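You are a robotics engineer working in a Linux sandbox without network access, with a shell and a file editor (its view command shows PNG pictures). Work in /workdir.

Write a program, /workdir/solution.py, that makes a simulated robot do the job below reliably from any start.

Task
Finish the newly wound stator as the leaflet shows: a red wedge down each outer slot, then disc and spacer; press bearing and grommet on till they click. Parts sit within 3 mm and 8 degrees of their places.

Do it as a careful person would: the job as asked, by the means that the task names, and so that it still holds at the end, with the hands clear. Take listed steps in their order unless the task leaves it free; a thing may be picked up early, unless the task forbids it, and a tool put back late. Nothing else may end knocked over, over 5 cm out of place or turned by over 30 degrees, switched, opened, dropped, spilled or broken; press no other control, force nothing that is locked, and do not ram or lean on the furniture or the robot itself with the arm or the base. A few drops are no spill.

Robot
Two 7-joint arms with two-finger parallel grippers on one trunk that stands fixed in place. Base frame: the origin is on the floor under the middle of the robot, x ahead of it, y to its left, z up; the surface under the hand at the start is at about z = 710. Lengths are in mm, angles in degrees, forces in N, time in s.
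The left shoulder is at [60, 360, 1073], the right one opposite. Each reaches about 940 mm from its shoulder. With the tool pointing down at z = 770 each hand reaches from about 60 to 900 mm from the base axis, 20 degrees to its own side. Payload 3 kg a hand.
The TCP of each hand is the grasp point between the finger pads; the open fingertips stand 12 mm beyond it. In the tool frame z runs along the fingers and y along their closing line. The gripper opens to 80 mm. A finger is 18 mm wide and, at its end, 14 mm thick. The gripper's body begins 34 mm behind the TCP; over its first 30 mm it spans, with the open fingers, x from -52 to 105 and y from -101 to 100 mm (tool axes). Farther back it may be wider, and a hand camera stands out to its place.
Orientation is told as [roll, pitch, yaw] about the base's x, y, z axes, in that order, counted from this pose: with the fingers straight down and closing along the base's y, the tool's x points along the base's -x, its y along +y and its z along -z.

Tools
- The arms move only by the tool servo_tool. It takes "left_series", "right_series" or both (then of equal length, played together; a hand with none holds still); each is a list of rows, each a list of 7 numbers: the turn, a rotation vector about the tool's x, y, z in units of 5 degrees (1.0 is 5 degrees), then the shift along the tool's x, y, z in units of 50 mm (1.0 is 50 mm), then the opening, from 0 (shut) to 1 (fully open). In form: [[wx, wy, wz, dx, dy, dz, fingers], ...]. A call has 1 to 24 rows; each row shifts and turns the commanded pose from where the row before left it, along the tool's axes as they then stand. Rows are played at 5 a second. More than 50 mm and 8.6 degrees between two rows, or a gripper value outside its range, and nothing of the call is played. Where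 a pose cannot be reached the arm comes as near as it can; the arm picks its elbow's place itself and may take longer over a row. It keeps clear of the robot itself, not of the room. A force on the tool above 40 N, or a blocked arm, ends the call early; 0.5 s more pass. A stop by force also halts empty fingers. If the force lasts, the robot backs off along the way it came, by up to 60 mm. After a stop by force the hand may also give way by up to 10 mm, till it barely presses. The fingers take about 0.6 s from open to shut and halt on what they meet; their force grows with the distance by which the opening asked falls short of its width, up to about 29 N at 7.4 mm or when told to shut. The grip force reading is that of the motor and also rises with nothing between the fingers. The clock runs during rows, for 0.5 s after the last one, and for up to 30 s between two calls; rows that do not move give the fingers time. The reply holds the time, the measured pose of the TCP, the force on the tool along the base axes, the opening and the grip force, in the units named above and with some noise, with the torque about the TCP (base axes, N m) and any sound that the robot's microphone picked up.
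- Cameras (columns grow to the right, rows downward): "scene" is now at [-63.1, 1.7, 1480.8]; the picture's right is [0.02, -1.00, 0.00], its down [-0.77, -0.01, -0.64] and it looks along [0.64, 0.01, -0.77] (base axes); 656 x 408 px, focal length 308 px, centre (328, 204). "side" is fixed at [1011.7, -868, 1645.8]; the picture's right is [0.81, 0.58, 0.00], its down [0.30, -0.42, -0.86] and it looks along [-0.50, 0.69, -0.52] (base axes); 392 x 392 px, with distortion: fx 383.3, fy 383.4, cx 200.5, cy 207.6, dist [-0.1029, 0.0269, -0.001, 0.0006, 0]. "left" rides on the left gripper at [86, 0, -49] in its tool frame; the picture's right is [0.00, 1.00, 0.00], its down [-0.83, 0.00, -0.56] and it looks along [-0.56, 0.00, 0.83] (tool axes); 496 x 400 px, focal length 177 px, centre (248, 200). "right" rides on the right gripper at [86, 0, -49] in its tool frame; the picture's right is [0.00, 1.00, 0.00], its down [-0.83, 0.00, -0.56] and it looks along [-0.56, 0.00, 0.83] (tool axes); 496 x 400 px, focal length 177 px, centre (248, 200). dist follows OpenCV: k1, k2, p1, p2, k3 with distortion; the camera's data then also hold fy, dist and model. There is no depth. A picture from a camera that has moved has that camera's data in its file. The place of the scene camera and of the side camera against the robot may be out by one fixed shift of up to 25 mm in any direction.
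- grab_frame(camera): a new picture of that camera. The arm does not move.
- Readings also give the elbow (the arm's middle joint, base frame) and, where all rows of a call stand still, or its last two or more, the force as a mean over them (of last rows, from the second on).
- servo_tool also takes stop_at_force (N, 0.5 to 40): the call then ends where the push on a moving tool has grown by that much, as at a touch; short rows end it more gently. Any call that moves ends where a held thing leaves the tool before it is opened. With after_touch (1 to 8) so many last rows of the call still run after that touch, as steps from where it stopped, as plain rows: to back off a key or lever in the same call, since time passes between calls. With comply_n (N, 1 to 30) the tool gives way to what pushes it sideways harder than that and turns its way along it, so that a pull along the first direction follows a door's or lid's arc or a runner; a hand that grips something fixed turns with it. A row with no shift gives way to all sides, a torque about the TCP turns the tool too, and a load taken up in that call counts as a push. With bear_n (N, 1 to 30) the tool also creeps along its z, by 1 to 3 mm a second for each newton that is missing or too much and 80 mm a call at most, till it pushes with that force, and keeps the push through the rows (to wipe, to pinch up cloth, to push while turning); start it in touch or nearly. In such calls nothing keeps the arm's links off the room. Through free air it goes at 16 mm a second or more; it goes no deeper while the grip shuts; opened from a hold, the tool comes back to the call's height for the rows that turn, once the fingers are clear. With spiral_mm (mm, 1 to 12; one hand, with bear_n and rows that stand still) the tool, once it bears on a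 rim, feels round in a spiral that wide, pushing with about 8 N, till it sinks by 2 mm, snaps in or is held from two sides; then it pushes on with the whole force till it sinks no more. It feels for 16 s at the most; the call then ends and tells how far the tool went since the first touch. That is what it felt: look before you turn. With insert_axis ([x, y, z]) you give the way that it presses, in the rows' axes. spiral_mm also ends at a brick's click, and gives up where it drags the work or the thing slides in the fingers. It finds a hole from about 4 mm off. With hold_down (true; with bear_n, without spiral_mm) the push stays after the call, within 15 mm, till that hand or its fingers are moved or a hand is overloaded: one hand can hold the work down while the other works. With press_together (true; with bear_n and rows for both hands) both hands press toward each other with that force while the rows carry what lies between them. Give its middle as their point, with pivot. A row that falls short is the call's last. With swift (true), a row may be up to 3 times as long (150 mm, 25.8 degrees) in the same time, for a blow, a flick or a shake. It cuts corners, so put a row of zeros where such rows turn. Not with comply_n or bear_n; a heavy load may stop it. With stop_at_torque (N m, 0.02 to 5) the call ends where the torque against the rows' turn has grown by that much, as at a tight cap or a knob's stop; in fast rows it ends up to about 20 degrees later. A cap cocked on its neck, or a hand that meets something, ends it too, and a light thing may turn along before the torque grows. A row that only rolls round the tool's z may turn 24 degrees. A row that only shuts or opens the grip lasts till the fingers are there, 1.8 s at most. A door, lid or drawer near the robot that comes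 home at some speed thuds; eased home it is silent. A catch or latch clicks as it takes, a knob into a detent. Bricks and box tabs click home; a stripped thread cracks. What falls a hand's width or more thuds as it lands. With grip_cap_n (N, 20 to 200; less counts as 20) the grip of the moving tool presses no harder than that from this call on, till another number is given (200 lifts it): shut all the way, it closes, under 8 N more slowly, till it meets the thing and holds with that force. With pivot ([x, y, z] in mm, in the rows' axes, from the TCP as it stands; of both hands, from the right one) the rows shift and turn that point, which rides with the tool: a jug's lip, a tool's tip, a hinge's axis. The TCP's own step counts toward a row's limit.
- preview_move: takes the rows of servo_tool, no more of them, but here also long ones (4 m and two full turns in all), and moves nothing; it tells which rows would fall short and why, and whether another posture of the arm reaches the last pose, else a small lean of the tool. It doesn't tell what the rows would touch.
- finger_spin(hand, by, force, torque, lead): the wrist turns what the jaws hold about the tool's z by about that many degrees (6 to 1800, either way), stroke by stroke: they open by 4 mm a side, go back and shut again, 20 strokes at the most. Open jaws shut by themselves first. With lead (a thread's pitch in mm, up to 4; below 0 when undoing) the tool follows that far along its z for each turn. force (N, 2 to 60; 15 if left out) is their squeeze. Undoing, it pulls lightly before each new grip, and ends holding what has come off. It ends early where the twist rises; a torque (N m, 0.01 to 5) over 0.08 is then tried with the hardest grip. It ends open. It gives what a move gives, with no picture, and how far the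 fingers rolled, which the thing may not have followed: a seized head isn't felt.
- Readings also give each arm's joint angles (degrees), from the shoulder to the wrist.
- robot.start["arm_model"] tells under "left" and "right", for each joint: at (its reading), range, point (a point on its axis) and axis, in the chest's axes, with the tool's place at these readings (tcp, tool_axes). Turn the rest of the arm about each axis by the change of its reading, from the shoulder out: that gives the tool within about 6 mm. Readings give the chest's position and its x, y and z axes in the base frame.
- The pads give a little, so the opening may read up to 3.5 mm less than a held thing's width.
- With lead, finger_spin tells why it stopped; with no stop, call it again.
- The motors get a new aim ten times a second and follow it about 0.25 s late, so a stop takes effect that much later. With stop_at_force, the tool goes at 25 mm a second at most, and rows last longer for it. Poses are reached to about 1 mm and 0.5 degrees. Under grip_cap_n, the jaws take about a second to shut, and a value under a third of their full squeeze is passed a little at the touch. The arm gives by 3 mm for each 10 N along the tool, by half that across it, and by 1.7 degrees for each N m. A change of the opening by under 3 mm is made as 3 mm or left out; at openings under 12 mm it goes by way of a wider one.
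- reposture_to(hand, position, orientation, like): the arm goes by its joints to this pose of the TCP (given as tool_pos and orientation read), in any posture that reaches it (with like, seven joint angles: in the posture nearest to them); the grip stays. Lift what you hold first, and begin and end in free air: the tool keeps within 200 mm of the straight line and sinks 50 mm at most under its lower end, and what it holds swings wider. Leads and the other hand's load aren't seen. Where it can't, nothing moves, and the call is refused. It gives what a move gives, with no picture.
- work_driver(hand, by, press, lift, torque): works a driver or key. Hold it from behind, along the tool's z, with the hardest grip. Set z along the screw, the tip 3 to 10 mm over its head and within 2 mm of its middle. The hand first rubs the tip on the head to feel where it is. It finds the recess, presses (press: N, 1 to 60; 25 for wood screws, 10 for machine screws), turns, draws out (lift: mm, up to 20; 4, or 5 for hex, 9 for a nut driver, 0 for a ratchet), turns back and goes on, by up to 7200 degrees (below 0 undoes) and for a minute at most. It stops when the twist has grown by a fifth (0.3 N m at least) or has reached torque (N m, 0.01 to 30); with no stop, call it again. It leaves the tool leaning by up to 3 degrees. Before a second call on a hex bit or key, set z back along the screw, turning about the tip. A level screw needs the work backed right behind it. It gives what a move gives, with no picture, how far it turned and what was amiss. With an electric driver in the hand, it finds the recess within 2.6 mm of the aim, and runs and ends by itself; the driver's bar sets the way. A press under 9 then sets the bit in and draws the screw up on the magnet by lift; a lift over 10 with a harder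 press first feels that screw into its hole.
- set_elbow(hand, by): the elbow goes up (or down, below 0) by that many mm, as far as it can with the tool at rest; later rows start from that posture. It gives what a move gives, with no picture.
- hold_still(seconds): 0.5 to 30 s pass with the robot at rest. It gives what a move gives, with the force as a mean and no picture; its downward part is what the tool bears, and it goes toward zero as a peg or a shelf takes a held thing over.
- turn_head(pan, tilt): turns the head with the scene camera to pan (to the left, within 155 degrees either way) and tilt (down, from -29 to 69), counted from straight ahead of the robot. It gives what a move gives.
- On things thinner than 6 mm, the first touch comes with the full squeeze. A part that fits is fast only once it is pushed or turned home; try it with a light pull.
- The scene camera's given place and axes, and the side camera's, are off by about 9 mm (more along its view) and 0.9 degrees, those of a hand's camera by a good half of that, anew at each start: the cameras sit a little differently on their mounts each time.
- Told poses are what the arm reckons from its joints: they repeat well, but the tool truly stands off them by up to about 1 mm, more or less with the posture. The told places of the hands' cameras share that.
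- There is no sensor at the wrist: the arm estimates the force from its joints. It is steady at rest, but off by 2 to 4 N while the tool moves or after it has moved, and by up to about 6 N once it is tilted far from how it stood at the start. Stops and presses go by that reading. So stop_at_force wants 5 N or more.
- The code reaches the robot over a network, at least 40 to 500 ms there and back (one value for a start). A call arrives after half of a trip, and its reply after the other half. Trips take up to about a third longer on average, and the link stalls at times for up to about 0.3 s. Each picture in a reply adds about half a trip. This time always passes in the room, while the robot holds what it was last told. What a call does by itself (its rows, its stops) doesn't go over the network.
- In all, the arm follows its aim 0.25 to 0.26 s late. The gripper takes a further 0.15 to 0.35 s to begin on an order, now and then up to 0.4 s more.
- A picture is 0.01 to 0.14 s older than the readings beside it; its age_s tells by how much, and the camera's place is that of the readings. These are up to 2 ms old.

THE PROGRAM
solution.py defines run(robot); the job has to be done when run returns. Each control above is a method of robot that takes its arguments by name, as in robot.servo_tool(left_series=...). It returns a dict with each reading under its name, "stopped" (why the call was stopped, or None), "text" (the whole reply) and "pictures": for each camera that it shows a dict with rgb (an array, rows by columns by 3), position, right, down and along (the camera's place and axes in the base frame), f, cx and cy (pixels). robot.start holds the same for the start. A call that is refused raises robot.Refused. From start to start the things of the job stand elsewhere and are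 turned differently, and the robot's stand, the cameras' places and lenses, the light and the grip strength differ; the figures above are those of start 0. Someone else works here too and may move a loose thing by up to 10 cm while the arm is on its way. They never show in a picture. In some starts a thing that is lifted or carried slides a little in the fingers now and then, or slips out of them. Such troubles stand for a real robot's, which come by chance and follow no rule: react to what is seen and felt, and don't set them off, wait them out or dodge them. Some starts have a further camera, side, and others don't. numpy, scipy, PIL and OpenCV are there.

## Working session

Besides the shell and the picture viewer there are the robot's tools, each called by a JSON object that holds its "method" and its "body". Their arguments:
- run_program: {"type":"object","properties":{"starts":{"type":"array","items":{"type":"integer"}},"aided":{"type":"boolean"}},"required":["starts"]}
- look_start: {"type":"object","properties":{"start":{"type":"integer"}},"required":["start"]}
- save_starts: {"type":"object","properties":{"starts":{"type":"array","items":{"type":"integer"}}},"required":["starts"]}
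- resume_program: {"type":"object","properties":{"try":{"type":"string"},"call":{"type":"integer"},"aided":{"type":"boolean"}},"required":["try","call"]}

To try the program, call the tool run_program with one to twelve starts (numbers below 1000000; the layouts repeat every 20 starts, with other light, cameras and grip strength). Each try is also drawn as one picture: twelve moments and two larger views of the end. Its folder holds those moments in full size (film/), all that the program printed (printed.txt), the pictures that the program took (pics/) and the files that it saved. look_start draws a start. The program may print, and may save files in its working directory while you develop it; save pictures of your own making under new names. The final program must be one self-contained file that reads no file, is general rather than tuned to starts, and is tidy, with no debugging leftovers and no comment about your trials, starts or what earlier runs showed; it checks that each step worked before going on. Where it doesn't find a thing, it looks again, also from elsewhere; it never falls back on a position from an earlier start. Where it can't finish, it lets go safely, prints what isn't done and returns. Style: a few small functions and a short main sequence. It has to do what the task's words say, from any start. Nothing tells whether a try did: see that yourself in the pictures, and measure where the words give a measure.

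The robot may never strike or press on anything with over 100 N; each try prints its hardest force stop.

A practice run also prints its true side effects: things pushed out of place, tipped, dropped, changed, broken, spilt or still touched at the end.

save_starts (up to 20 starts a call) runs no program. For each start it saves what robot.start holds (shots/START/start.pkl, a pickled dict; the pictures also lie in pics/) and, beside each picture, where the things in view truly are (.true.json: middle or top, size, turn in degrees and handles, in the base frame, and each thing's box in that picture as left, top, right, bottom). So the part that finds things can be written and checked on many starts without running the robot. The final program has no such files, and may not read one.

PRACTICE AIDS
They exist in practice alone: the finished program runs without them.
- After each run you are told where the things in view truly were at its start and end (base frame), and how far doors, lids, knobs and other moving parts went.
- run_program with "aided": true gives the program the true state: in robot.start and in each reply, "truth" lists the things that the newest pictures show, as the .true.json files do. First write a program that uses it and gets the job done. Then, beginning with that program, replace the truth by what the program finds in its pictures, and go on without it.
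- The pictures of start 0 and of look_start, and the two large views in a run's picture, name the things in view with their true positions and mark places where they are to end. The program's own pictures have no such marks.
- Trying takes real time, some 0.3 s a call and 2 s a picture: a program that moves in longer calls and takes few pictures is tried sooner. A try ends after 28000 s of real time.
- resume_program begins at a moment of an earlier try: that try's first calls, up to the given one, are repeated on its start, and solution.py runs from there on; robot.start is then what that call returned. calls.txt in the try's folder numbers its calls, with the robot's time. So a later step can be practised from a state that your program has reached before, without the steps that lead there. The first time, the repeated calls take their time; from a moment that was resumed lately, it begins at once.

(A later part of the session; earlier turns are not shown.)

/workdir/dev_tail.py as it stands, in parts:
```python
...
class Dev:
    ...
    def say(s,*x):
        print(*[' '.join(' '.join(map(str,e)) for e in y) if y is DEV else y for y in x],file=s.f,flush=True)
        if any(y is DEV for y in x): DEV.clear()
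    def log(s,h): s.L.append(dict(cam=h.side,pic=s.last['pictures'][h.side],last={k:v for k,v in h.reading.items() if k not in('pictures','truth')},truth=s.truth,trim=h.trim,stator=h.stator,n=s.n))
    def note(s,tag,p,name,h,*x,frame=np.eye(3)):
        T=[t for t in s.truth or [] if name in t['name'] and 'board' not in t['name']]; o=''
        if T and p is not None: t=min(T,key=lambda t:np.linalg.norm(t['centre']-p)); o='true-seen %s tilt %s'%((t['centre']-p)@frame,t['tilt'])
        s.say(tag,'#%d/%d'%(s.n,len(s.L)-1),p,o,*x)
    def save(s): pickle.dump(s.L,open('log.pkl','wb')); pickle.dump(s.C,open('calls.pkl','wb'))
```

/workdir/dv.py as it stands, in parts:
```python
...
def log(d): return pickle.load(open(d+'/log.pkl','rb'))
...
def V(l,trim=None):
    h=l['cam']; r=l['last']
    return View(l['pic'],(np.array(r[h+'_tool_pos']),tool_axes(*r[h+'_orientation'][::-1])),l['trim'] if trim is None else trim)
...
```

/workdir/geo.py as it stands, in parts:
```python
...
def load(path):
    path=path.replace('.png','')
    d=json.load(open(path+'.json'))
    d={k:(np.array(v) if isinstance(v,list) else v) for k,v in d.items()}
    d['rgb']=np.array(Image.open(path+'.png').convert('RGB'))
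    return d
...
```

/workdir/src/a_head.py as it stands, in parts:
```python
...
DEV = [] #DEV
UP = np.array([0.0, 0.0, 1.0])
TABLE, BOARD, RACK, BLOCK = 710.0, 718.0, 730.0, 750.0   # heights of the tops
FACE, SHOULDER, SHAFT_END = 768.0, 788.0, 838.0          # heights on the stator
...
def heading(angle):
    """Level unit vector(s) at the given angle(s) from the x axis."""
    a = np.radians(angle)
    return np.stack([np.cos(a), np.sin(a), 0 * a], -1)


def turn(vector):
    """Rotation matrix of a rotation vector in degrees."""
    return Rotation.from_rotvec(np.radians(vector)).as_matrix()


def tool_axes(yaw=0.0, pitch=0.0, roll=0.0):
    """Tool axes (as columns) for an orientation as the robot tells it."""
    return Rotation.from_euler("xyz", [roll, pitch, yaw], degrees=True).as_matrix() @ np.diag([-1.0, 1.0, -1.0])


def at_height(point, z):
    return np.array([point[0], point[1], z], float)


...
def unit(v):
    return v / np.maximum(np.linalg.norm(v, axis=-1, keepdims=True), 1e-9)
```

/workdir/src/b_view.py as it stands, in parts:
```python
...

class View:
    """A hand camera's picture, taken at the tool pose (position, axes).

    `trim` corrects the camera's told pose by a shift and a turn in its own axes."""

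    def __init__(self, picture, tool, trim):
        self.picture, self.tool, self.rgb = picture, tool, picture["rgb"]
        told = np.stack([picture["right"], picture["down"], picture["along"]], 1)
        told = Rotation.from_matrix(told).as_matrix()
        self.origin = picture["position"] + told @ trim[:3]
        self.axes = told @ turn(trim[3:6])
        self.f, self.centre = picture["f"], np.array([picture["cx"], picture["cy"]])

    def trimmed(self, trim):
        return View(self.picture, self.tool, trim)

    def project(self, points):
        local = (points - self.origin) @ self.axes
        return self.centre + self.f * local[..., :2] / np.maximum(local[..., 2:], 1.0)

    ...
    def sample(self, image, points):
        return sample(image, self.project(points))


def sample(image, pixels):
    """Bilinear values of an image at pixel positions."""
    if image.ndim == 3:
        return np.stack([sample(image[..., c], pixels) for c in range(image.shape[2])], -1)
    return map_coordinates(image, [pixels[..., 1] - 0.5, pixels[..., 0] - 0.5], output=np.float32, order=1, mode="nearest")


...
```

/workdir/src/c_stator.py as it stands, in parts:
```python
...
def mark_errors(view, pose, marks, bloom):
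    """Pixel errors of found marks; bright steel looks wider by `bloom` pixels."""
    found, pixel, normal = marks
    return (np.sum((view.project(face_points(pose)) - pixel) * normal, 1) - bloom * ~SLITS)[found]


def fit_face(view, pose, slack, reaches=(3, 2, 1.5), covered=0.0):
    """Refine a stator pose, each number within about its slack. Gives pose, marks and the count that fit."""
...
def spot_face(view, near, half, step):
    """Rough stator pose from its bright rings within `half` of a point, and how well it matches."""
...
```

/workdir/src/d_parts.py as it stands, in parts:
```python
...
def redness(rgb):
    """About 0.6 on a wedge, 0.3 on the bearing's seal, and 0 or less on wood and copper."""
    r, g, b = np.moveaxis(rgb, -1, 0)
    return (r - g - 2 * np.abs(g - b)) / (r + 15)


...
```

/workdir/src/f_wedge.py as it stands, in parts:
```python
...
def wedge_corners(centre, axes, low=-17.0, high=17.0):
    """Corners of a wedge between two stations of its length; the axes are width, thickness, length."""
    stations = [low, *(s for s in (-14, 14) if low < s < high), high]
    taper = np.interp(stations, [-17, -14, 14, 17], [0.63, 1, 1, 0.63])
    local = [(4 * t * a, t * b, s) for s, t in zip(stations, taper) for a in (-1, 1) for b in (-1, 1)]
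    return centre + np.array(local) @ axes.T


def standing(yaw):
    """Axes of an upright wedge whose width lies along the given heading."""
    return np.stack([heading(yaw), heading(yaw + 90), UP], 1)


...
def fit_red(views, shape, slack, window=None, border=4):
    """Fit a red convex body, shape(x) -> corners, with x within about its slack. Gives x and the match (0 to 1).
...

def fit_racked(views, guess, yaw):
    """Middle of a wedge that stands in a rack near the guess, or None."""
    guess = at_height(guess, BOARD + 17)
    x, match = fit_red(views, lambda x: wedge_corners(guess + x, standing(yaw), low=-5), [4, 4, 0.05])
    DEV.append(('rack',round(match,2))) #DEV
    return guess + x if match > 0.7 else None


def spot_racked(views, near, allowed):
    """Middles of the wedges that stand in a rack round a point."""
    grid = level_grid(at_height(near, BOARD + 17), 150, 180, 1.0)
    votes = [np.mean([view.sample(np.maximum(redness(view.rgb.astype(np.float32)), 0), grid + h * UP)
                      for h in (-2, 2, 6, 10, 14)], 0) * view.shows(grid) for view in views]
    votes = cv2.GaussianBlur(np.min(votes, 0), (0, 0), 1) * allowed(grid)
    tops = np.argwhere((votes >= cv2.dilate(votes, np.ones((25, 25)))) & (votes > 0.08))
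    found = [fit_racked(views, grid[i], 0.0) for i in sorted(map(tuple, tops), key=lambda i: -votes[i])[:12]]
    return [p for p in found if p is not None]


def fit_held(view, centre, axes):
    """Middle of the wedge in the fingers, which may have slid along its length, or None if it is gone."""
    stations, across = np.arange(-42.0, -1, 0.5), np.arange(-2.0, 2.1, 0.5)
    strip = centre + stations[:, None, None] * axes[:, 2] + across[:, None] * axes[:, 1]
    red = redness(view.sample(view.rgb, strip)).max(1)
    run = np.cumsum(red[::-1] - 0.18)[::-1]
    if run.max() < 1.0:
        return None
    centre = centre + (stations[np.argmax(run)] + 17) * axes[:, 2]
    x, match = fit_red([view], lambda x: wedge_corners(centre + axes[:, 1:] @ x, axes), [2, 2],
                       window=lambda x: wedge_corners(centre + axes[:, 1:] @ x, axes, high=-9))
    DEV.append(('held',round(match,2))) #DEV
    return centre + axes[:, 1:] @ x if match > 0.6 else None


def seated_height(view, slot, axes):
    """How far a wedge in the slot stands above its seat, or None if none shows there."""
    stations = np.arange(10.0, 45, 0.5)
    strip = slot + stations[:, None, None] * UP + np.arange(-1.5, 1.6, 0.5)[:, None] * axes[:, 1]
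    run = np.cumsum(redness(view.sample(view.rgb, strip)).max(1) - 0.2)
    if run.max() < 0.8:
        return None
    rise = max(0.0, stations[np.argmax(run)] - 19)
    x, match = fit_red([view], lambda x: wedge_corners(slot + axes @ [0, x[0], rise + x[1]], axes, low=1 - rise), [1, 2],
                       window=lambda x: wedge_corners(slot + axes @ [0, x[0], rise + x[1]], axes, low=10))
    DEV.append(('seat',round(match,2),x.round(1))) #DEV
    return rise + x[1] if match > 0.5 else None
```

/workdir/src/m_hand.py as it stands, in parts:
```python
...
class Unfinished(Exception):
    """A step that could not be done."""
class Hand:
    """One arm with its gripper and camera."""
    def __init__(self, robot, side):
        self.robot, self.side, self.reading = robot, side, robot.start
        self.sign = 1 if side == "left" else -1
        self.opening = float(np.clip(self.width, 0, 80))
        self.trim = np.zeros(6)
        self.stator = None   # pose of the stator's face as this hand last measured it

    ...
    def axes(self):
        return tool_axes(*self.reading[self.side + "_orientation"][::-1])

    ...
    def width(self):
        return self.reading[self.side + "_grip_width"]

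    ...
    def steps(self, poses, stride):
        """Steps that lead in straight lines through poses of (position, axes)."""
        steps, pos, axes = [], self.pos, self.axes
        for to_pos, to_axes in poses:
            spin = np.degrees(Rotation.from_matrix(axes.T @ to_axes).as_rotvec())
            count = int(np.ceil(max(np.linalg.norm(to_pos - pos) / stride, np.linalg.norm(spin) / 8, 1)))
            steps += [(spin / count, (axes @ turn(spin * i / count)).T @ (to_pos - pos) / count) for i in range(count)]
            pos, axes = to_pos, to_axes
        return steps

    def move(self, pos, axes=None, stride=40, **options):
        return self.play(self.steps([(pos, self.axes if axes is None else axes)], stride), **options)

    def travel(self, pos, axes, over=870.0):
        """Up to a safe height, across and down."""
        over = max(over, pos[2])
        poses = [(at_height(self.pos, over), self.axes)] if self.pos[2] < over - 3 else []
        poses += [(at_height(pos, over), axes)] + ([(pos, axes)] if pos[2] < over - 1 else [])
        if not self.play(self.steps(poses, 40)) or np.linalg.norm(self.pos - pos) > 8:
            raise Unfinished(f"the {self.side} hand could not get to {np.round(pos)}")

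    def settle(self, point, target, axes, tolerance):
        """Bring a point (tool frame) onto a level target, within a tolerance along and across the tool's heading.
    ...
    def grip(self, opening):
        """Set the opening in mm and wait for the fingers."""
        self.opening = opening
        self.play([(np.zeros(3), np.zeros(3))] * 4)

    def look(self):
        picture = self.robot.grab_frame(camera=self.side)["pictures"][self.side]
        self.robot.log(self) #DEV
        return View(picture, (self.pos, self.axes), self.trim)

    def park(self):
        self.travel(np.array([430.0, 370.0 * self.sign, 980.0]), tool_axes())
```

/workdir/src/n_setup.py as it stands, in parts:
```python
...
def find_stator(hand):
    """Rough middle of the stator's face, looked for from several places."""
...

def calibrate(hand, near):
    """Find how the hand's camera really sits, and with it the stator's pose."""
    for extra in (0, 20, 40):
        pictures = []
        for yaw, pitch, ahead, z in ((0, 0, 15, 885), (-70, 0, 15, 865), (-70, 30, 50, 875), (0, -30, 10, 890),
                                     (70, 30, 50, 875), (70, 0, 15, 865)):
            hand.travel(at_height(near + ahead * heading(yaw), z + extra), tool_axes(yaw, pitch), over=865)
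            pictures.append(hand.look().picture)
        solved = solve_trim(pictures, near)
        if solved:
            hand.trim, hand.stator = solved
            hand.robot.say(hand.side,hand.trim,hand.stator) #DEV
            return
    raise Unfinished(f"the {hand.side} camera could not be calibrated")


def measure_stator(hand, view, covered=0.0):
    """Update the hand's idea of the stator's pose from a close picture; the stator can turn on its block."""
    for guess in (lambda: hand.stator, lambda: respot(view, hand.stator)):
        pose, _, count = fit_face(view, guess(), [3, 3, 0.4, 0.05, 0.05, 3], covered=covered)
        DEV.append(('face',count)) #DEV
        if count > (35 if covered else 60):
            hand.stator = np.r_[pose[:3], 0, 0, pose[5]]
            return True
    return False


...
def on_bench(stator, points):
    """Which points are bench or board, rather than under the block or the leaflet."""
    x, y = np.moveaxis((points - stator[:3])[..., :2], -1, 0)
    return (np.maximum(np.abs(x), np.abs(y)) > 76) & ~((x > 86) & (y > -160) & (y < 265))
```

```bash
cd /workdir && cat > src/c_trim.py <<'E'


# ---------------------------------------------------------------- how a hand's camera really sits

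def solve_trim(views, near):
    """A camera's trim and the stator's pose, from pictures of its face at several turns of the hand."""
    sights = []
    for view in views:
        pose, marks, count = fit_face(view, spot_face(view, near, 30, 0.8)[0], [9, 9, 9, 1, 1, 4], (4, 3, 2, 1.5, 1.5))
        if count > 80:
            sights.append((view, marks, pose))
    if len(sights) < len(views) - 1:
        return None

    def errors(x):
        """x: trim, the face's middle and turn, bloom, and how far each told pose is out."""
        slips = x[11:].reshape(-1, 3)
        return np.concatenate([mark_errors(view.trimmed(x[:6]), np.r_[x[6:9] + slip, 0, 0, x[9]], marks, x[10])
                               for (view, marks, _), slip in zip(sights, slips)] + [x[8:9] - FACE, 1.5 * x[11:]])

    rough = np.median([pose for _, _, pose in sights], 0)
    start = np.r_[np.zeros(6), rough[:2], FACE, rough[5], np.zeros(1 + 3 * len(sights))]
    fit = least_squares(errors, start, loss="soft_l1", f_scale=0.3, ftol=1e-5)
    return (fit.x[:6], np.r_[fit.x[6:9], 0, 0, fit.x[9]]) if np.median(np.abs(fit.fun)) < 0.6 else None


def finger_pattern():
    """Edges of the white strip beside each pad of the open fingers: points, and directions into the strip."""
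    marks = []
    for s in (-1, 1):
        for z in (-3, 0, 3, 6):
            marks += [((9, s * 49.25, z), (0, s, 0)), ((9, s * 54.4, z), (0, -s, 0))]
        marks += [((9, s * y, 9.5), (0, 0, -1)) for y in (51.0, 51.5, 52.1, 52.6)]
    return tuple(np.array(column, float) for column in zip(*marks))


def finger_shift(views):
    """How far from their known place the open fingers show in these pictures, in the tool's axes."""
    points, normals = finger_pattern()
    images = [cv2.GaussianBlur(view.rgb.min(2).astype(np.float32), (0, 0), 0.7) for view in views]
    shift = np.zeros(3)
    for step in (0.4, 0.08):
        trials = shift + step * np.mgrid[-10:11, -10:11, -10:11].reshape(3, -1).T
        score = sum(side * view.sample(image, view.tool[0] + (points + side * 0.4 * normals + trials[:, None]) @ view.tool[1].T)
                    for view, image in zip(views, images) for side in (1, -1))
        shift = trials[np.argmax(score.sum(1))]
    return shift
E
cat > t14.py <<'E'
from dv import *
R=pickle.load(open('/tmp/cal16.pkl','rb')); T={}
for s in (2,1,3,5,27,49):
    L=log(f'runs/016_start{s}')
    for h in ('right','left'):
        M=[l for l in L if l['cam']==h]; M=M[1:] if h=='right' else M
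        near=R[s,h][0]['all'][1][:3]
        for nm,idx in (('old',range(13,19)),('vert',range(9))):
            t=time.time(); trim,st=solve_trim([V(M[i],np.zeros(6)) for i in idx],near)
            v=V(M[9],trim); sh=finger_shift([v]); t2=trim.copy(); t2[:3]-=v.axes.T@v.tool[1]@sh
            print(s,h,nm,t2,sh,*([finger_shift([V(M[i],t2)]) for i in (15,17)] if nm=='old' else []),'%.1fs'%(time.time()-t))
            if nm=='old': T[s,h]=t2
pickle.dump(T,open('/tmp/trim16.pkl','wb'))
E
python t14.py
```

```text
2 right old [-0.42  1.38 -2.93  0.13  0.59 -0.05] [-0.88 -0.32  0.  ] [ 0.48  0.64 -0.4 ] [ 0.72  0.32 -0.24] 1.0s
2 right vert [-0.35  1.38 -2.97  0.13  0.58 -0.04] [-0.72 -0.16  0.64] 1.3s
2 left old [-1.66  0.61  4.62  0.34 -0.39 -0.18] [-0.48  1.6  -0.4 ] [ 1.44 -0.48  0.72] [-0.64 -1.36 -0.48] 1.1s
2 left vert [-1.38  0.65  4.68  0.36 -0.48 -0.02] [-0.16  1.52 -0.32] 1.4s
1 right old [-2.11 -2.25 -1.45  0.47  0.6  -0.73] [0.08 1.04 0.48] [-0.56 -0.72  0.  ] [-1.04 -0.32  0.32] 1.0s
1 right vert [-1.77 -2.16 -1.59  0.5   0.53 -0.58] [0.4  0.48 0.48] 1.3s
1 left old [ 5.99  2.73  0.42 -0.51 -0.1  -0.03] [ 0.   -1.68  1.36] [-0.96  0.72 -1.04] [0.72 1.36 0.72] 1.0s
1 left vert [ 5.81  2.77  0.31 -0.51 -0.06 -0.09] [-0.24 -1.52  1.12] 1.2s
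3 right old [ 1.76  0.2  -6.42 -0.11 -0.23  0.  ] [-0.48  0.32  0.4 ] [ 0.56 -0.8  -0.48] [-0.4  -0.32 -0.32] 1.1s
3 right vert [ 1.85  0.21 -6.25 -0.11 -0.28  0.04] [-0.4   0.32  0.32] 1.5s
3 left old [ 4.38  0.65  8.06  0.32  0.19 -0.19] [ 1.04 -0.4   0.96] [-1.04 -1.04 -0.48] [-1.04  1.44 -0.72] 1.0s
3 left vert [ 3.96  0.61  8.08  0.36  0.3  -0.37] [ 0.88 -0.24  1.28] 1.7s
5 right old [-1.46  0.97  2.65  0.23  0.28 -0.02] [-0.88  0.24  0.08] [-0.16  0.64  0.56] [ 0.48 -1.28  0.32] 0.9s
5 right vert [-1.41  0.9   2.75  0.22  0.26  0.02] [-0.72  0.    0.24] 1.3s
5 left old [ 0.34  3.04  3.14  0.31  0.22 -0.24] [-0.08  1.2   0.08] [ 1.2  -0.8   0.64] [-1.12 -0.48 -0.4 ] 1.0s
5 left vert [-0.09  3.09  3.06  0.35  0.35 -0.41] [-0.08  1.28  0.4 ] 1.3s
27 right old [ 0.01 -0.33 -3.26 -0.18  1.05  0.3 ] [0.32 0.48 0.32] [-0.8  -0.96 -0.24] [ 0.16 -0.08 -0.64] 1.0s
27 right vert [-0.16 -0.35 -3.18 -0.24  1.1   0.21] [0.32 0.48 0.  ] 1.4s
27 left old [-10.38  -1.25   7.97   0.07  -0.12   0.46] [-0.4  -0.4   0.56] [-0.32  0.32 -0.4 ] [0.32 0.48 0.24] 1.1s
27 left vert [-9.97 -1.27  7.88  0.08 -0.27  0.6 ] [-0.16 -0.72  0.48] 1.7s
49 right old [ 0.48  5.97 -3.52 -0.03  0.03 -0.01] [ 0.16 -0.4   0.4 ] [-1.04  0.48 -0.4 ] [-0.32  0.4   0.32] 1.0s
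49 right vert [ 0.55  5.97 -3.56 -0.01 -0.01 -0.04] [ 0.08 -0.4   0.64] 1.5s
49 left old [-1.35  2.64  0.3   0.11  0.23  0.64] [-1.44 -0.08 -0.64] [ 1.04  1.36 -0.08] [ 1.2  -1.04  0.16] 1.1s
49 left vert [-1.11  2.65  0.32  0.12  0.16  0.73] [-1.36  0.   -0.24] 1.6s
```

```bash
cd /workdir && cat > t15.py <<'E'
from dv import *
for s,h in ((49,'left'),(1,'left')):
    L=log(f'runs/016_start{s}')
    M=[l for l in L if l['cam']==h]
    for l in M[:24]:
        v=V(l,np.zeros(6)); p,A=v.tool
        print(p,np.array(l['last'][h+'_orientation']),(v.origin-p)@A,np.degrees(Rotation.from_matrix(A.T@v.axes@(V(M[0],np.zeros(6)).tool[1].T@V(M[0],np.zeros(6)).axes).T).as_rotvec()))
    break
E
python t15.py
```

```text
[511.8   1.2 879.9] [0. 0. 0.] [ 84.7  -0.1 -49.4] [0. 0. 0.]
[511.4  -1.  880.2] [  0.2   0.  -70. ] [ 85.11   0.82 -49.3 ] [-0.07  0.11  0.  ]
[511.5  -1.3 880.5] [ 0.   0.  70.4] [ 85.98  -1.21 -49.4 ] [0.16 0.03 0.08]
[510.6  -1.3 850.2] [-0.1  0.  69.7] [ 85.51  -1.54 -49.1 ] [0.07 0.02 0.  ]
[511.8  -0.9 849.4] [-0.1  0.2 -0.2] [ 84.37  -0.58 -49.4 ] [-0.07  0.03  0.02]
[512.   -0.6 849.9] [  0.3   0.2 -69.8] [ 85.44   1.05 -49.5 ] [-0.01  0.13 -0.  ]
[551.6  -0.7 880.7] [0.1 0.4 0.2] [ 84.35  -0.22 -49.51] [-0.    0.04  0.12]
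[511.   49.4 879.6] [-0.5 -0.3  0. ] [ 84.34  -0.03 -49.34] [-0.04  0.08  0.05]
[512.  -50.5 878.9] [ 0.4  0.1 -0.2] [ 84.38  -0.65 -49.46] [0.07 0.01 0.1 ]
[436.6  -1.5 860.8] [-0.4 29.9 -0.2] [ 85.09  -0.32 -50.28] [ 0.02  0.03 -0.  ]
[436.6  -1.5 860.9] [-0.4 29.9 -0.2] [ 85.04  -0.32 -50.19] [ 0.02  0.03 -0.01]
[436.6  -1.5 860.8] [-0.4 29.9 -0.2] [ 85.09  -0.32 -50.28] [ 0.02  0.03 -0.01]
[436.6  -1.5 860.9] [-0.4 29.9 -0.2] [ 85.04  -0.32 -50.19] [ 0.02  0.03 -0.01]
[526.5   0.2 884.7] [ 0.2  0.3 -0.2] [ 84.76  -0.42 -49.56] [ 0.01 -0.03  0.06]
[516.6 -16.  863.9] [  0.1  -0.1 -70.1] [ 85.29   1.32 -49.55] [-0.07  0.16 -0.02]
[528.9 -47.5 875.2] [ -0.2  30.  -69.9] [ 85.92   0.88 -49.93] [-0.06  0.13 -0.06]
[520.5  -0.3 890.6] [  0.  -30.1   0. ] [ 84.45  -0.4  -48.72] [0.03 0.04 0.14]
[529.1  46.1 874.5] [ 0.5 29.9 70.3] [ 86.38  -1.05 -49.66] [ 0.13 -0.03  0.13]
[516.9  13.7 865.7] [-0.1 -0.2 69.9] [ 86.09  -1.52 -49.6 ] [ 0.17  0.22 -0.05]
[526.  250.2 878.7] [-0.5 -0.2 -0.1] [ 84.23  -0.58 -49.59] [-0.09  0.01 -0.06]
[527.2 169.1 879.6] [0.3 0.4 0.2] [ 84.55  -0.35 -49.21] [ 0.   -0.03 -0.  ]
[473.4 350.6 798.1] [-0.2 29.8 -0.3] [ 84.62  -0.03 -49.95] [-0.02  0.01  0.  ]
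[472.5 281.2 783.3] [ 0.2 29.8 -0.1] [ 85.25  -0.91 -50.06] [0.09 0.04 0.04]
[540.1  58.1 830.5] [  0.1  30.  -14.9] [ 85.32  -0.19 -50.04] [-0.04 -0.01 -0.05]
```

```bash
cd /workdir && cat > t16.py <<'E'
from dv import *
import copy
R=pickle.load(open('/tmp/cal16.pkl','rb'))
MOUNT=np.array([[0,1,0],[-0.83,0,-0.56],[-0.56,0,0.83]]).T; MOUNT=Rotation.from_matrix(MOUNT).as_matrix()
def V2(l,mode,trim=np.zeros(6)):
    l=dict(l); pic=dict(l['pic']); p,A=V(l).tool
    if mode>=1: pic['position']=p+A@[86,0,-49]
    if mode==2: pic['right'],pic['down'],pic['along']=(A@MOUNT).T
    l['pic']=pic; return V(l,trim)
TR={2:(565,0),1:(515,100),3:(515,100),5:(515,100),27:(515,50),49:(515,0)}
for s in (2,1,3,5,27,49):
    L=log(f'runs/016_start{s}')
    for h in ('right','left'):
        M=[l for l in L if l['cam']==h]; M=M[1:] if h=='right' else M
        near=R[s,h][0]['all'][1][:3]; o=''
        for mode in (0,1,2):
            idx=[*range(9),*range(13,19)]
            trim,st=solve_trim([V2(M[i],mode) for i in idx],near)
            P=np.array([fit_face(V2(M[i],mode,trim),st,[3,3,3,.01,.01,3])[0] for i in idx])
            o+=f' | m{mode} {st[:2]-TR[s]} sd{P[:,:3].std(0)} f{finger_shift([V2(M[9],mode,trim)])}'
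        print(s,h[0],' '.join(o.split()))
E
python t16.py
```

```text
2 r | m0 [0.43 0.39] sd[0.14 0.13 0.16] f[-0.8 -0.24 0.08] | m1 [0.06 0.78] sd[0.14 0.2 0.13] f[-0.32 0.24 0.4 ] | m2 [-0.02 0.74] sd[0.14 0.15 0.14] f[-0.32 0.16 0.56]
2 l | m0 [0.32 0.93] sd[0.14 0.22 0.19] f[-0.32 1.6 -0.4 ] | m1 [-0.04 -0.38] sd[0.13 0.15 0.19] f[-0.24 0.16 0.08] | m2 [-0.09 -0.35] sd[0.1 0.11 0.18] f[-0.16 0.16 -0.08]
1 r | m0 [-0.46 0.18] sd[0.28 0.26 0.2 ] f[0.24 0.72 0.48] | m1 [-0.05 -0.39] sd[0.2 0.16 0.13] f[-0.24 -0.08 0.08] | m2 [-0.14 -0.3 ] sd[0.16 0.18 0.12] f[-0.16 0.16 0. ]
1 l | m0 [ 0.79 -1.9 ] sd[0.25 0.39 0.32] f[-0.16 -1.6 1.28] | m1 [ 1.36 -0.6 ] sd[0.24 0.2 0.21] f[-0.48 -0.24 1.04] | m2 [ 1.28 -0.48] sd[0.19 0.15 0.19] f[-0.48 0.08 0.96]
3 r | m0 [0.24 0.04] sd[0.09 0.13 0.1 ] f[-0.4 0.32 0.32] | m1 [ 0.14 -0.33] sd[0.22 0.26 0.32] f[-0.16 -0.08 0.32] | m2 [ 0.12 -0.34] sd[0.26 0.27 0.3 ] f[-0.24 -0.16 0.4 ]
3 l | m0 [-0.97 -0.29] sd[0.09 0.15 0.13] f[ 0.96 -0.32 0.96] | m1 [ 0.46 -0.2 ] sd[0.38 0.25 0.34] f[-0.4 0.08 0.64] | m2 [ 0.39 -0.24] sd[0.29 0.26 0.35] f[-0.32 0. 0.56]
5 r | m0 [0.32 0.13] sd[0.15 0.19 0.15] f[-0.8 0.16 -0.08] | m1 [-0.29 0.27] sd[0.22 0.22 0.22] f[-0.24 -0.16 0.24] | m2 [-0.53 0.27] sd[0.17 0.29 0.19] f[-0.08 0. 0.16]
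5 l | m0 [0.11 1.07] sd[0.1 0.14 0.16] f[-0.16 1.2 0.16] | m1 [0.36 0.02] sd[0.16 0.13 0.19] f[-0.4 0.08 0.4 ] | m2 [ 0.09 -0.09] sd[0.16 0.1 0.17] f[-0.32 0.08 0.4 ]
27 r | m0 [-0.95 0.37] sd[0.16 0.41 0.29] f[0.24 0.48 0.24] | m1 [-0.61 0.2 ] sd[0.16 0.22 0.22] f[0. 0.24 0.08] | m2 [-0.36 0.03] sd[0.11 0.1 0.18] f[-0.16 0.08 -0.08]
27 l | m0 [ 0.37 -0.17] sd[0.2 0.51 0.2 ] f[-0.16 -0.48 0.48] | m1 [0.28 0.53] sd[0.19 0.24 0.11] f[-0.16 0.08 0.56] | m2 [0.55 0.52] sd[0.1 0.11 0.11] f[-0.4 0.08 0.56]
49 r | m0 [ 0.33 -0.7 ] sd[0.19 0.17 0.15] f[ 0.08 -0.4 0.4 ] | m1 [ 0.72 -0.12] sd[0.21 0.23 0.22] f[-0.48 0.16 0.32] | m2 [ 0.41 -0.22] sd[0.19 0.2 0.2 ] f[-0.24 0. 0.32]
49 l | m0 [1.89 0.05] sd[0.12 0.15 0.13] f[-1.36 0. -0.72] | m1 [0.52 0.33] sd[0.21 0.16 0.18] f[-0.56 0.24 0.72] | m2 [0.23 0.17] sd[0.14 0.24 0.16] f[-0.32 0.08 0.64]
```

```bash
cd /workdir && python - <<'E'
s=open('src/b_view.py').read()
a=s.index('class View'); b=s.index('    def project')
s=s[:a]+'''class View:
    """A hand camera's picture. tool: the hand's position and axes; mount: the camera's shift and turn on the hand."""

    def __init__(self, picture, tool, mount):
        self.picture, self.tool, self.rgb = picture, tool, picture["rgb"]
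        self.origin, self.axes = tool[0] + tool[1] @ mount[:3], tool[1] @ turn(mount[3:])
        self.f, self.centre = picture["f"], np.array([picture["cx"], picture["cy"]])

    def mounted(self, mount):
        return View(self.picture, self.tool, mount)

'''+s[b:]
open('src/b_view.py','w').write(s)
s=open('src/a_head.py').read()
s=s.replace('''def tool_axes(''','''def turn_vector(matrix):
    return np.degrees(Rotation.from_matrix(matrix).as_rotvec())


def tool_axes(''')
open('src/a_head.py','w').write(s)
s=open('src/m_hand.py').read()
s=s.replace('''        self.trim = np.zeros(6)
''','''        told = robot.start["pictures"][side]
        self.mount = np.r_[self.axes.T @ (told["position"] - self.pos),
                           turn_vector(self.axes.T @ np.stack([told["right"], told["down"], told["along"]], 1))]
''').replace('self.trim)','self.mount)').replace('np.degrees(Rotation.from_matrix(axes.T @ to_axes).as_rotvec())','turn_vector(axes.T @ to_axes)')
s=s.replace('np.array([430.0, 370.0 * self.sign, 980.0])','np.array([450.0, 520.0 * self.sign, 1050.0])')
open('src/m_hand.py','w').write(s)
s=open('src/c_stator.py').read()
s+='''

def solve_mount(views, mount, near):
    """How the camera really sits, and the stator's pose, from pictures of its face at several turns of the hand."""
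    sights = []
    for view in views:
        pose, marks, count = fit_face(view, spot_face(view, near, 30, 0.8)[0], [9, 9, 9, 1, 1, 4], (4, 3, 2, 1.5, 1.5))
        if count > 80:
            sights.append((view, marks, pose))
    if len(sights) < len(views) - 1:
        return None

    def errors(x):
        """x: the mount, the face's middle and turn, the bloom, and how far each told pose is out."""
        slips = x[11:].reshape(-1, 3)
        return np.concatenate([mark_errors(view.mounted(x[:6]), np.r_[x[6:9] + slip, 0, 0, x[9]], marks, x[10])
                               for (view, marks, _), slip in zip(sights, slips)] + [x[8:9] - FACE, 2 * x[11:]])

    rough = np.median([pose for _, _, pose in sights], 0)
    start = np.r_[mount, rough[:2], FACE, rough[5], np.zeros(1 + 3 * len(sights))]
    fit = least_squares(errors, start, loss="soft_l1", f_scale=0.3, ftol=1e-5)
    return (fit.x[:6], np.r_[fit.x[6:9], 0, 0, fit.x[9]]) if np.median(np.abs(fit.fun)) < 0.6 else None

'''
open('src/c_stator.py','w').write(s)
s=open('src/n_setup.py').read()
a=s.index('def calibrate'); b=s.index('def measure_stator')
s=s[:a]+'''def calibrate(hand, near):
    """Find how the hand's camera really sits, and with it the stator's pose."""
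    for extra in (0, 20, 40):
        views = []
        for yaw, pitch, ahead, aside, z in ((0, 0, 15, 55, 880), (0, 0, 15, -55, 880), (-70, 0, 15, 0, 865), (-70, 30, 50, 0, 875),
                                            (0, -20, 10, 0, 890), (70, 30, 50, 0, 875), (70, 0, 15, 0, 865)):
            hand.travel(at_height(near + ahead * heading(yaw) + [0, aside, 0], z + extra), tool_axes(yaw, pitch), over=865)
            views.append(hand.look())
        solved = solve_mount(views, hand.mount, near)
        if solved:
            hand.mount, hand.stator = solved
            hand.robot.say(hand.side,hand.mount,hand.stator) #DEV
            return
    raise Unfinished(f"the {hand.side} camera could not be calibrated")


'''+s[b:]
open('src/n_setup.py','w').write(s)
s=open('src/f_wedge.py').read()
a=s.index('def fit_racked'); b=s.index('def spot_racked')
s=s[:a]+'''def fit_racked(views, guess, yaw):
    """Middle and axes of a wedge that stands in a rack near the guess, or None."""
    guess = at_height(guess, BOARD + 17)

    def pose(x):
        return guess + x[:3], standing(yaw) @ turn([x[3], x[4], 0])

    x, match = fit_red(views, lambda x: wedge_corners(*pose(x), low=-5), [4, 4, 0.3, 1, 0.7])
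    DEV.append(('rack',round(match,2),x[2:])) #DEV
    return pose(x) if match > 0.7 else None


'''+s[b:]
s=s.replace('return [p for p in found if p is not None]','return [pose[0] for pose in found if pose]')
a=s.index('def fit_held'); b=s.index('def seated_height')
s=s[:a]+'''def fit_tip(view, tip, axes, sliding):
    """Where the lower end of a held wedge really is, or None if it can't be made out.

    One picture doesn't give the depth, so the end is sought across the wedge and along one more direction."""
    stations, across = np.arange(-14.0, 8, 0.25), np.arange(-1.0, 1.1, 0.5)
    strip = tip + stations[:, None, None] * axes[:, 2] + across[:, None] * axes[:, 1]
    run = np.cumsum(redness(view.sample(view.rgb, strip)).max(1)[::-1] - 0.15)[::-1]
    rough = stations[np.argmax(run)]
    basis = np.stack([axes[:, 1], sliding], 1)
    gain = np.ptp(view.project(np.array([tip, tip + axes[:, 2]]))[:, 1]) / np.diff(view.project(np.array([tip - sliding, tip]))[:, 1])[0]
    best = (0.6, None)
    for start in {0.0, gain * (rough + 2) if rough < -6 else 0.0}:
        centre = tip + 17 * axes[:, 2] + start * sliding
        x, match = fit_red([view], lambda x: wedge_corners(centre + basis @ x, axes), [2, 2],
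                           window=lambda x: wedge_corners(centre + basis @ x, axes, high=-9))
        DEV.append(('held',round(match,2))) #DEV
        if match > best[0]:
            best = match, centre + basis @ x - 17 * axes[:, 2]
    return best[1]


'''+s[b:]
open('src/f_wedge.py','w').write(s)
E
rm src/c_trim.py; sed -i 's/trim=h.trim/trim=h.mount/' dev_tail.py
cat > src/o_wedges.py <<'E'

# ---------------------------------------------------------------- wedges

SLOT_RADIUS = 62.0


def survey_rack(hand):
    """The wedges in the rack on this hand's side, nearest to the stator first, and the heading of their width."""
    centre = hand.stator[:3]
    for ahead in (10, -60, 70):
        views = []
        for side in (250, 170):
            hand.travel(at_height(centre + [ahead, hand.sign * side, 0], 880), tool_axes())
            views.append(hand.look())
        found = spot_racked(views, centre + [ahead - 40, hand.sign * 210, 0],
                            lambda p: on_bench(hand.stator, p) & (hand.sign * (p - centre)[..., 1] > 0))
        if found:
            found.sort(key=lambda p: hand.sign * p[1])
            dx, dy = hand.sign * (found[-1] - found[0])[:2]
            return found, np.degrees(np.arctan2(-dx, dy)) if len(found) > 1 else 0.0
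    return [], 0.0


def take_wedge(hand, guess, yaw, pitch):
    """Draw a wedge from the rack. Gives its lower end and its axes in the tool's frame, or None.

    The hand leans, so that it can hold the wedge deep and still pass the shaft."""
    axes, reach = tool_axes(yaw, pitch), 13.5 * UP + 7 * np.sign(pitch) * heading(yaw)
    outward = np.sign(guess[1] - hand.stator[1]) * heading(yaw + 90)
    hand.opening = 16
    hand.travel(guess + reach + 50 * UP + 60 * outward, axes, over=850)
    views = [hand.look()]
    hand.move(guess + reach + 35 * UP, axes)
    seen = fit_racked(views + [hand.look()], guess, yaw)
    if seen is None:
        return None
    wedge, lean = seen
    hand.settle(-axes.T @ reach, wedge + 10 * lean[:, 2] + 10 * UP, axes, (0.7, 0.4))
    if not hand.move(at_height(hand.pos, wedge[2] + reach[2]), axes, stride=5, stop_at_force=8):
        hand.move(hand.pos + 40 * UP)
        return None
    hand.grip(0)
    tip = hand.axes.T @ (wedge - 17 * lean[:, 2] - hand.pos) * [1, 0, 1]
    gripped = 0.5 < hand.width < 3.5
    hand.robot.note('take',wedge,'red wedge',hand,hand.width,DEV,np.array(hand.reading[hand.side+'_joint angles']).round()) #DEV
    if not gripped:
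        hand.grip(16)
    hand.move(hand.pos + 18 * UP, axes, stride=6)
    return (tip, axes.T @ standing(yaw)) if gripped else None


def slot_pose(hand, angle):
    """Mouth of the slot at this angle of the stator, and the heading of its width."""
    return hand.stator[:3] + SLOT_RADIUS * heading(angle + hand.stator[5]), angle + hand.stator[5] - 90 * np.sign(angle)


def set_wedge(hand, angle, tip, wedge_axes):
    """Guide the held wedge into a slot and let it slide home. False if it left the fingers on the way."""
    from_above = wedge_axes[0, 2] > 0
    for outward, sideways in ((0, 0), (0, 0), (0.5, 1.2), (0.5, -1.2), (-0.6, 0), (0.2, 2.4), (0.2, -2.4), (1.2, 0)):
        mouth, yaw = slot_pose(hand, angle)
        axes = standing(yaw) @ wedge_axes.T
        hand.travel(mouth + 25 * UP - axes @ tip, axes, over=850)
        if hand.width < 0.5:
            return False
        view = hand.look()
        measure_stator(hand, view)
        seen = fit_tip(view, hand.pos + hand.axes @ tip, hand.axes @ wedge_axes, heading(yaw) if from_above else UP)
        if seen is not None:
            hand.robot.note('  slid %s'%(wedge_axes.T@(hand.axes.T @ (seen - hand.pos)-tip)),seen+17*UP,'red wedge',hand,DEV,frame=standing(yaw)) #DEV
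            tip = hand.axes.T @ (seen - hand.pos)
        mouth, yaw = slot_pose(hand, angle)
        axes = standing(yaw) @ wedge_axes.T
        mouth += outward * unit(mouth - hand.stator[:3]) + sideways * heading(yaw)
        hand.move(mouth + 8 * UP - axes @ tip, axes, stride=20)
        hand.settle(tip, mouth + 8 * UP, axes, (0.4, 0.3))
        through = hand.move(at_height(hand.pos, mouth[2] + 22.5), axes, stride=1.5, stop_at_force=5)
        depth = mouth[2] - (hand.pos + hand.axes @ tip)[2]
        hand.robot.say('  slot',angle,'depth %.1f'%depth,through,standing(yaw).T@(hand.pos + hand.axes @ tip-mouth),hand.stator[[0,1,2,5]],DEV,np.array(hand.reading[hand.side+'_joint angles']).round()) #DEV
        if depth > 4:
            hand.grip(14)
            hand.move(hand.pos + 40 * UP, axes, stride=15)
            hand.look() #DEV
            hand.robot.note('  done',mouth-UP,'red wedge',hand,frame=standing(yaw)) #DEV
            return True
    raise Unfinished("a wedge does not go into its slot")

E
cat > src/z_main.py <<'E'

def run(robot):
    robot=Dev(robot) #DEV
    left, right = Hand(robot, "left"), Hand(robot, "right")
    try:
        left.park()
        near = find_stator(right)
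        racks={}
        for hand in (right, left):
            calibrate(hand, near)
            racks[hand.sign] = survey_rack(hand); DEV.clear()
            hand.park()
        for hand,side,pitch,angles in ((left,-1,-30,(15,45,75)),(right,1,-30,(15,45,75)),(right,-1,30,(105,135,165)),(left,1,30,(105,135,165))):
            rack, yaw = racks[side]
            for angle in angles:
                held = take_wedge(hand, rack.pop(0), yaw, pitch)
                if held is None or not set_wedge(hand, side * angle, *held): robot.say('LOST',DEV)
            hand.park()
    except Exception as e:
        import traceback; robot.say(traceback.format_exc())
    finally:
        robot.save() #DEV
E
./build.sh dev
```

```text
(no output)
```

{"method": "run_program", "body": {"starts": [1,2,6], "aided": true}}

```text
start 1: the program ran to its end; ended at 255 s after 190 calls; force stops 0; side effects: wedge is still touched; picture: runs/017_start1/film.png
truly, at the start (base frame, mm): long red wedge middle [456.0, -18.0, 735.0], turned -92.0 degrees; long red wedge middle [455.0, -50.0, 735.0], turned -92.0 degrees; long red wedge middle [454.0, -82.0, 735.0], turned -92.0 degrees; long red wedge middle [452.0, -114.0, 735.0], turned -92.0 degrees; long red wedge middle [451.0, -146.0, 735.0], turned -92.0 degrees; long red wedge middle [463.0, 220.0, 735.0], turned -90.0 degrees; long red wedge middle [450.0, -178.0, 735.0], turned -92.0 degrees; green insulating disc middle [547.0, 345.0, 731.0], turned -90.0 degrees; brass spacer middle [541.0, 226.0, 723.0], turned -179.0 degrees; orange sealed bearing middle [511.0, -209.0, 721.0], turned 121.0 degrees; black grommet middle [597.0, -90.0, 721.0], turned -69.0 degrees; wedge and disc board middle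 [515.0, 300.0, 720.0], turned -90.0 degrees; newly wound stator middle [515.0, 100.0, 781.0], turned -90.0 degrees; wedge and bearing board middle [505.0, -100.0, 720.0], turned -92.0 degrees; wedging block middle [515.0, 100.0, 730.0], turned -90.0 degrees; stator leaflet middle [706.0, 152.0, 844.0], turned -90.0 degrees
truly, at the end (base frame, mm): long red wedge middle [575.0, 83.0, 767.0], turned -16.0 degrees; long red wedge middle [558.0, 56.0, 767.0], turned -46.0 degrees; long red wedge middle [463.0, 316.0, 735.0], turned -90.0 degrees; long red wedge middle [530.0, 40.0, 767.0], turned -75.0 degrees; long red wedge middle [531.0, 159.0, 767.0], turned -105.0 degrees; long red wedge middle [498.0, 40.0, 767.0], turned -105.0 degrees; long red wedge middle [559.0, 143.0, 767.0], turned -135.0 degrees; long red wedge middle [471.0, 57.0, 767.0], turned -136.0 degrees; long red wedge middle [575.0, 115.0, 767.0], turned -166.0 degrees; long red wedge middle [455.0, 74.0, 838.0], turned -163.0 degrees; green insulating disc middle [547.0, 345.0, 731.0], turned -90.0 degrees; brass spacer middle [541.0, 226.0, 723.0], turned -179.0 degrees; orange sealed bearing middle [512.0, -209.0, 721.0], turned 120.0 degrees; black grommet middle [598.0, -90.0, 721.0], turned -69.0 degrees; newly wound stator middle [515.0, 100.0, 781.0], turned -91.0 degrees; wedging block middle [515.0, 100.0, 730.0], turned -90.0 degrees
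truly, parts that move: red side cutters handle turns from 0 (shut) to 38 (open) degrees: -0 at the start, -0 to -0 on the way, -0 at the end

start 2: the program ran to its end; ended at 395 s after 314 calls; force stops 0; side effects: none; picture: runs/017_start2/film.png
truly, at the start (base frame, mm): long red wedge middle [508.0, -111.0, 735.0], turned -89.0 degrees; long red wedge middle [513.0, 248.0, 735.0], turned -90.0 degrees; long red wedge middle [509.0, -143.0, 735.0], turned -89.0 degrees; long red wedge middle [513.0, 216.0, 735.0], turned -90.0 degrees; long red wedge middle [509.0, -175.0, 735.0], turned -89.0 degrees; long red wedge middle [513.0, 184.0, 735.0], turned -90.0 degrees; long red wedge middle [513.0, 152.0, 735.0], turned -90.0 degrees; long red wedge middle [513.0, 120.0, 735.0], turned -90.0 degrees; green insulating disc middle [597.0, 245.0, 731.0], turned -90.0 degrees; brass spacer middle [581.0, 154.0, 723.0], turned 45.0 degrees; orange sealed bearing middle [623.0, -157.0, 723.0], turned -79.0 degrees; black grommet middle [606.0, -263.0, 725.0], turned -143.0 degrees; wedge and bearing board middle [562.0, -189.0, 720.0], turned -89.0 degrees; newly wound stator middle [565.0, 0.0, 781.0], turned -90.0 degrees; wedge and disc board middle [565.0, 200.0, 720.0], turned -90.0 degrees; wedging block middle [565.0, 0.0, 730.0], turned -90.0 degrees
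truly, at the end (base frame, mm): long red wedge middle [505.0, 15.0, 767.0], turned -14.0 degrees; long red wedge middle [624.0, -15.0, 767.0], turned -14.0 degrees; long red wedge middle [520.0, 43.0, 767.0], turned -44.0 degrees; long red wedge middle [609.0, -43.0, 767.0], turned -44.0 degrees; long red wedge middle [581.0, -59.0, 767.0], turned -73.0 degrees; long red wedge middle [580.0, 60.0, 767.0], turned -104.0 degrees; long red wedge middle [550.0, -60.0, 767.0], turned -102.0 degrees; long red wedge middle [607.0, 44.0, 767.0], turned -135.0 degrees; long red wedge middle [522.0, -44.0, 767.0], turned -133.0 degrees; long red wedge middle [624.0, 17.0, 767.0], turned -164.0 degrees; long red wedge middle [505.0, -17.0, 767.0], turned -164.0 degrees; green insulating disc middle [597.0, 245.0, 731.0], turned -90.0 degrees; brass spacer middle [581.0, 154.0, 723.0], turned 45.0 degrees; orange sealed bearing middle [623.0, -157.0, 723.0], turned -79.0 degrees; black grommet middle [606.0, -263.0, 725.0], turned -143.0 degrees; copper wire middle [680.0, 483.0, 718.0]
truly, parts that move: red side cutters handle turns from 0 (shut) to 38 (open) degrees: -0 at the start, -0 to -0 on the way, -0 at the end

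start 6: the program ran to its end; ended at 368 s after 228 calls; force stops 0; side effects: none; picture: runs/017_start6/film.png
truly, at the start (base frame, mm): long red wedge middle [513.0, -170.0, 735.0], turned -90.0 degrees; long red wedge middle [513.0, 166.0, 735.0], turned -90.0 degrees; long red wedge middle [513.0, 134.0, 735.0], turned -90.0 degrees; long red wedge middle [513.0, 102.0, 735.0], turned -90.0 degrees; long red wedge middle [513.0, 70.0, 735.0], turned -90.0 degrees; green insulating disc middle [597.0, 195.0, 731.0], turned -90.0 degrees; brass spacer middle [563.0, 97.0, 723.0], turned 82.0 degrees; orange sealed bearing middle [569.0, -217.0, 723.0], turned -131.0 degrees; black grommet middle [680.0, -257.0, 717.0], turned 45.0 degrees; wedge and bearing board middle [565.0, -250.0, 720.0], turned -90.0 degrees; newly wound stator middle [565.0, -50.0, 781.0], turned -90.0 degrees; wedging block middle [565.0, -50.0, 730.0], turned -90.0 degrees; stator leaflet middle [756.0, 2.0, 844.0], turned -90.0 degrees; wedge and disc board middle [565.0, 150.0, 720.0], turned -90.0 degrees; copper wire middle [680.0, 433.0, 718.0]
truly, at the end (base frame, mm): long red wedge middle [625.0, -65.0, 767.0], turned -13.0 degrees; long red wedge middle [609.0, -93.0, 767.0], turned -47.0 degrees; long red wedge middle [582.0, -109.0, 767.0], turned -74.0 degrees; long red wedge middle [550.0, -110.0, 767.0], turned -106.0 degrees; long red wedge middle [522.0, -94.0, 767.0], turned -132.0 degrees; long red wedge middle [471.0, -340.0, 711.0], turned 14.0 degrees; green insulating disc middle [597.0, 195.0, 731.0], turned -90.0 degrees; brass spacer middle [563.0, 97.0, 723.0], turned 82.0 degrees; orange sealed bearing middle [569.0, -218.0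, 723.0], turned -130.0 degrees; black grommet middle [680.0, -257.0, 717.0], turned 45.0 degrees; wedge and bearing board middle [565.0, -252.0, 720.0], turned -90.0 degrees; newly wound stator middle [565.0, -50.0, 781.0], turned -89.0 degrees; wedging block middle [565.0, -50.0, 730.0], turned -90.0 degrees; stator leaflet middle [756.0, 2.0, 844.0], turned -90.0 degrees; copper wire middle [680.0, 433.0, 718.0]; wedge and disc board middle [565.0, 150.0, 720.0], turned -90.0 degrees
truly, parts that move: red side cutters handle turns from 0 (shut) to 38 (open) degrees: -0 at the start, -0 to -0 on the way, -0 at the end
```

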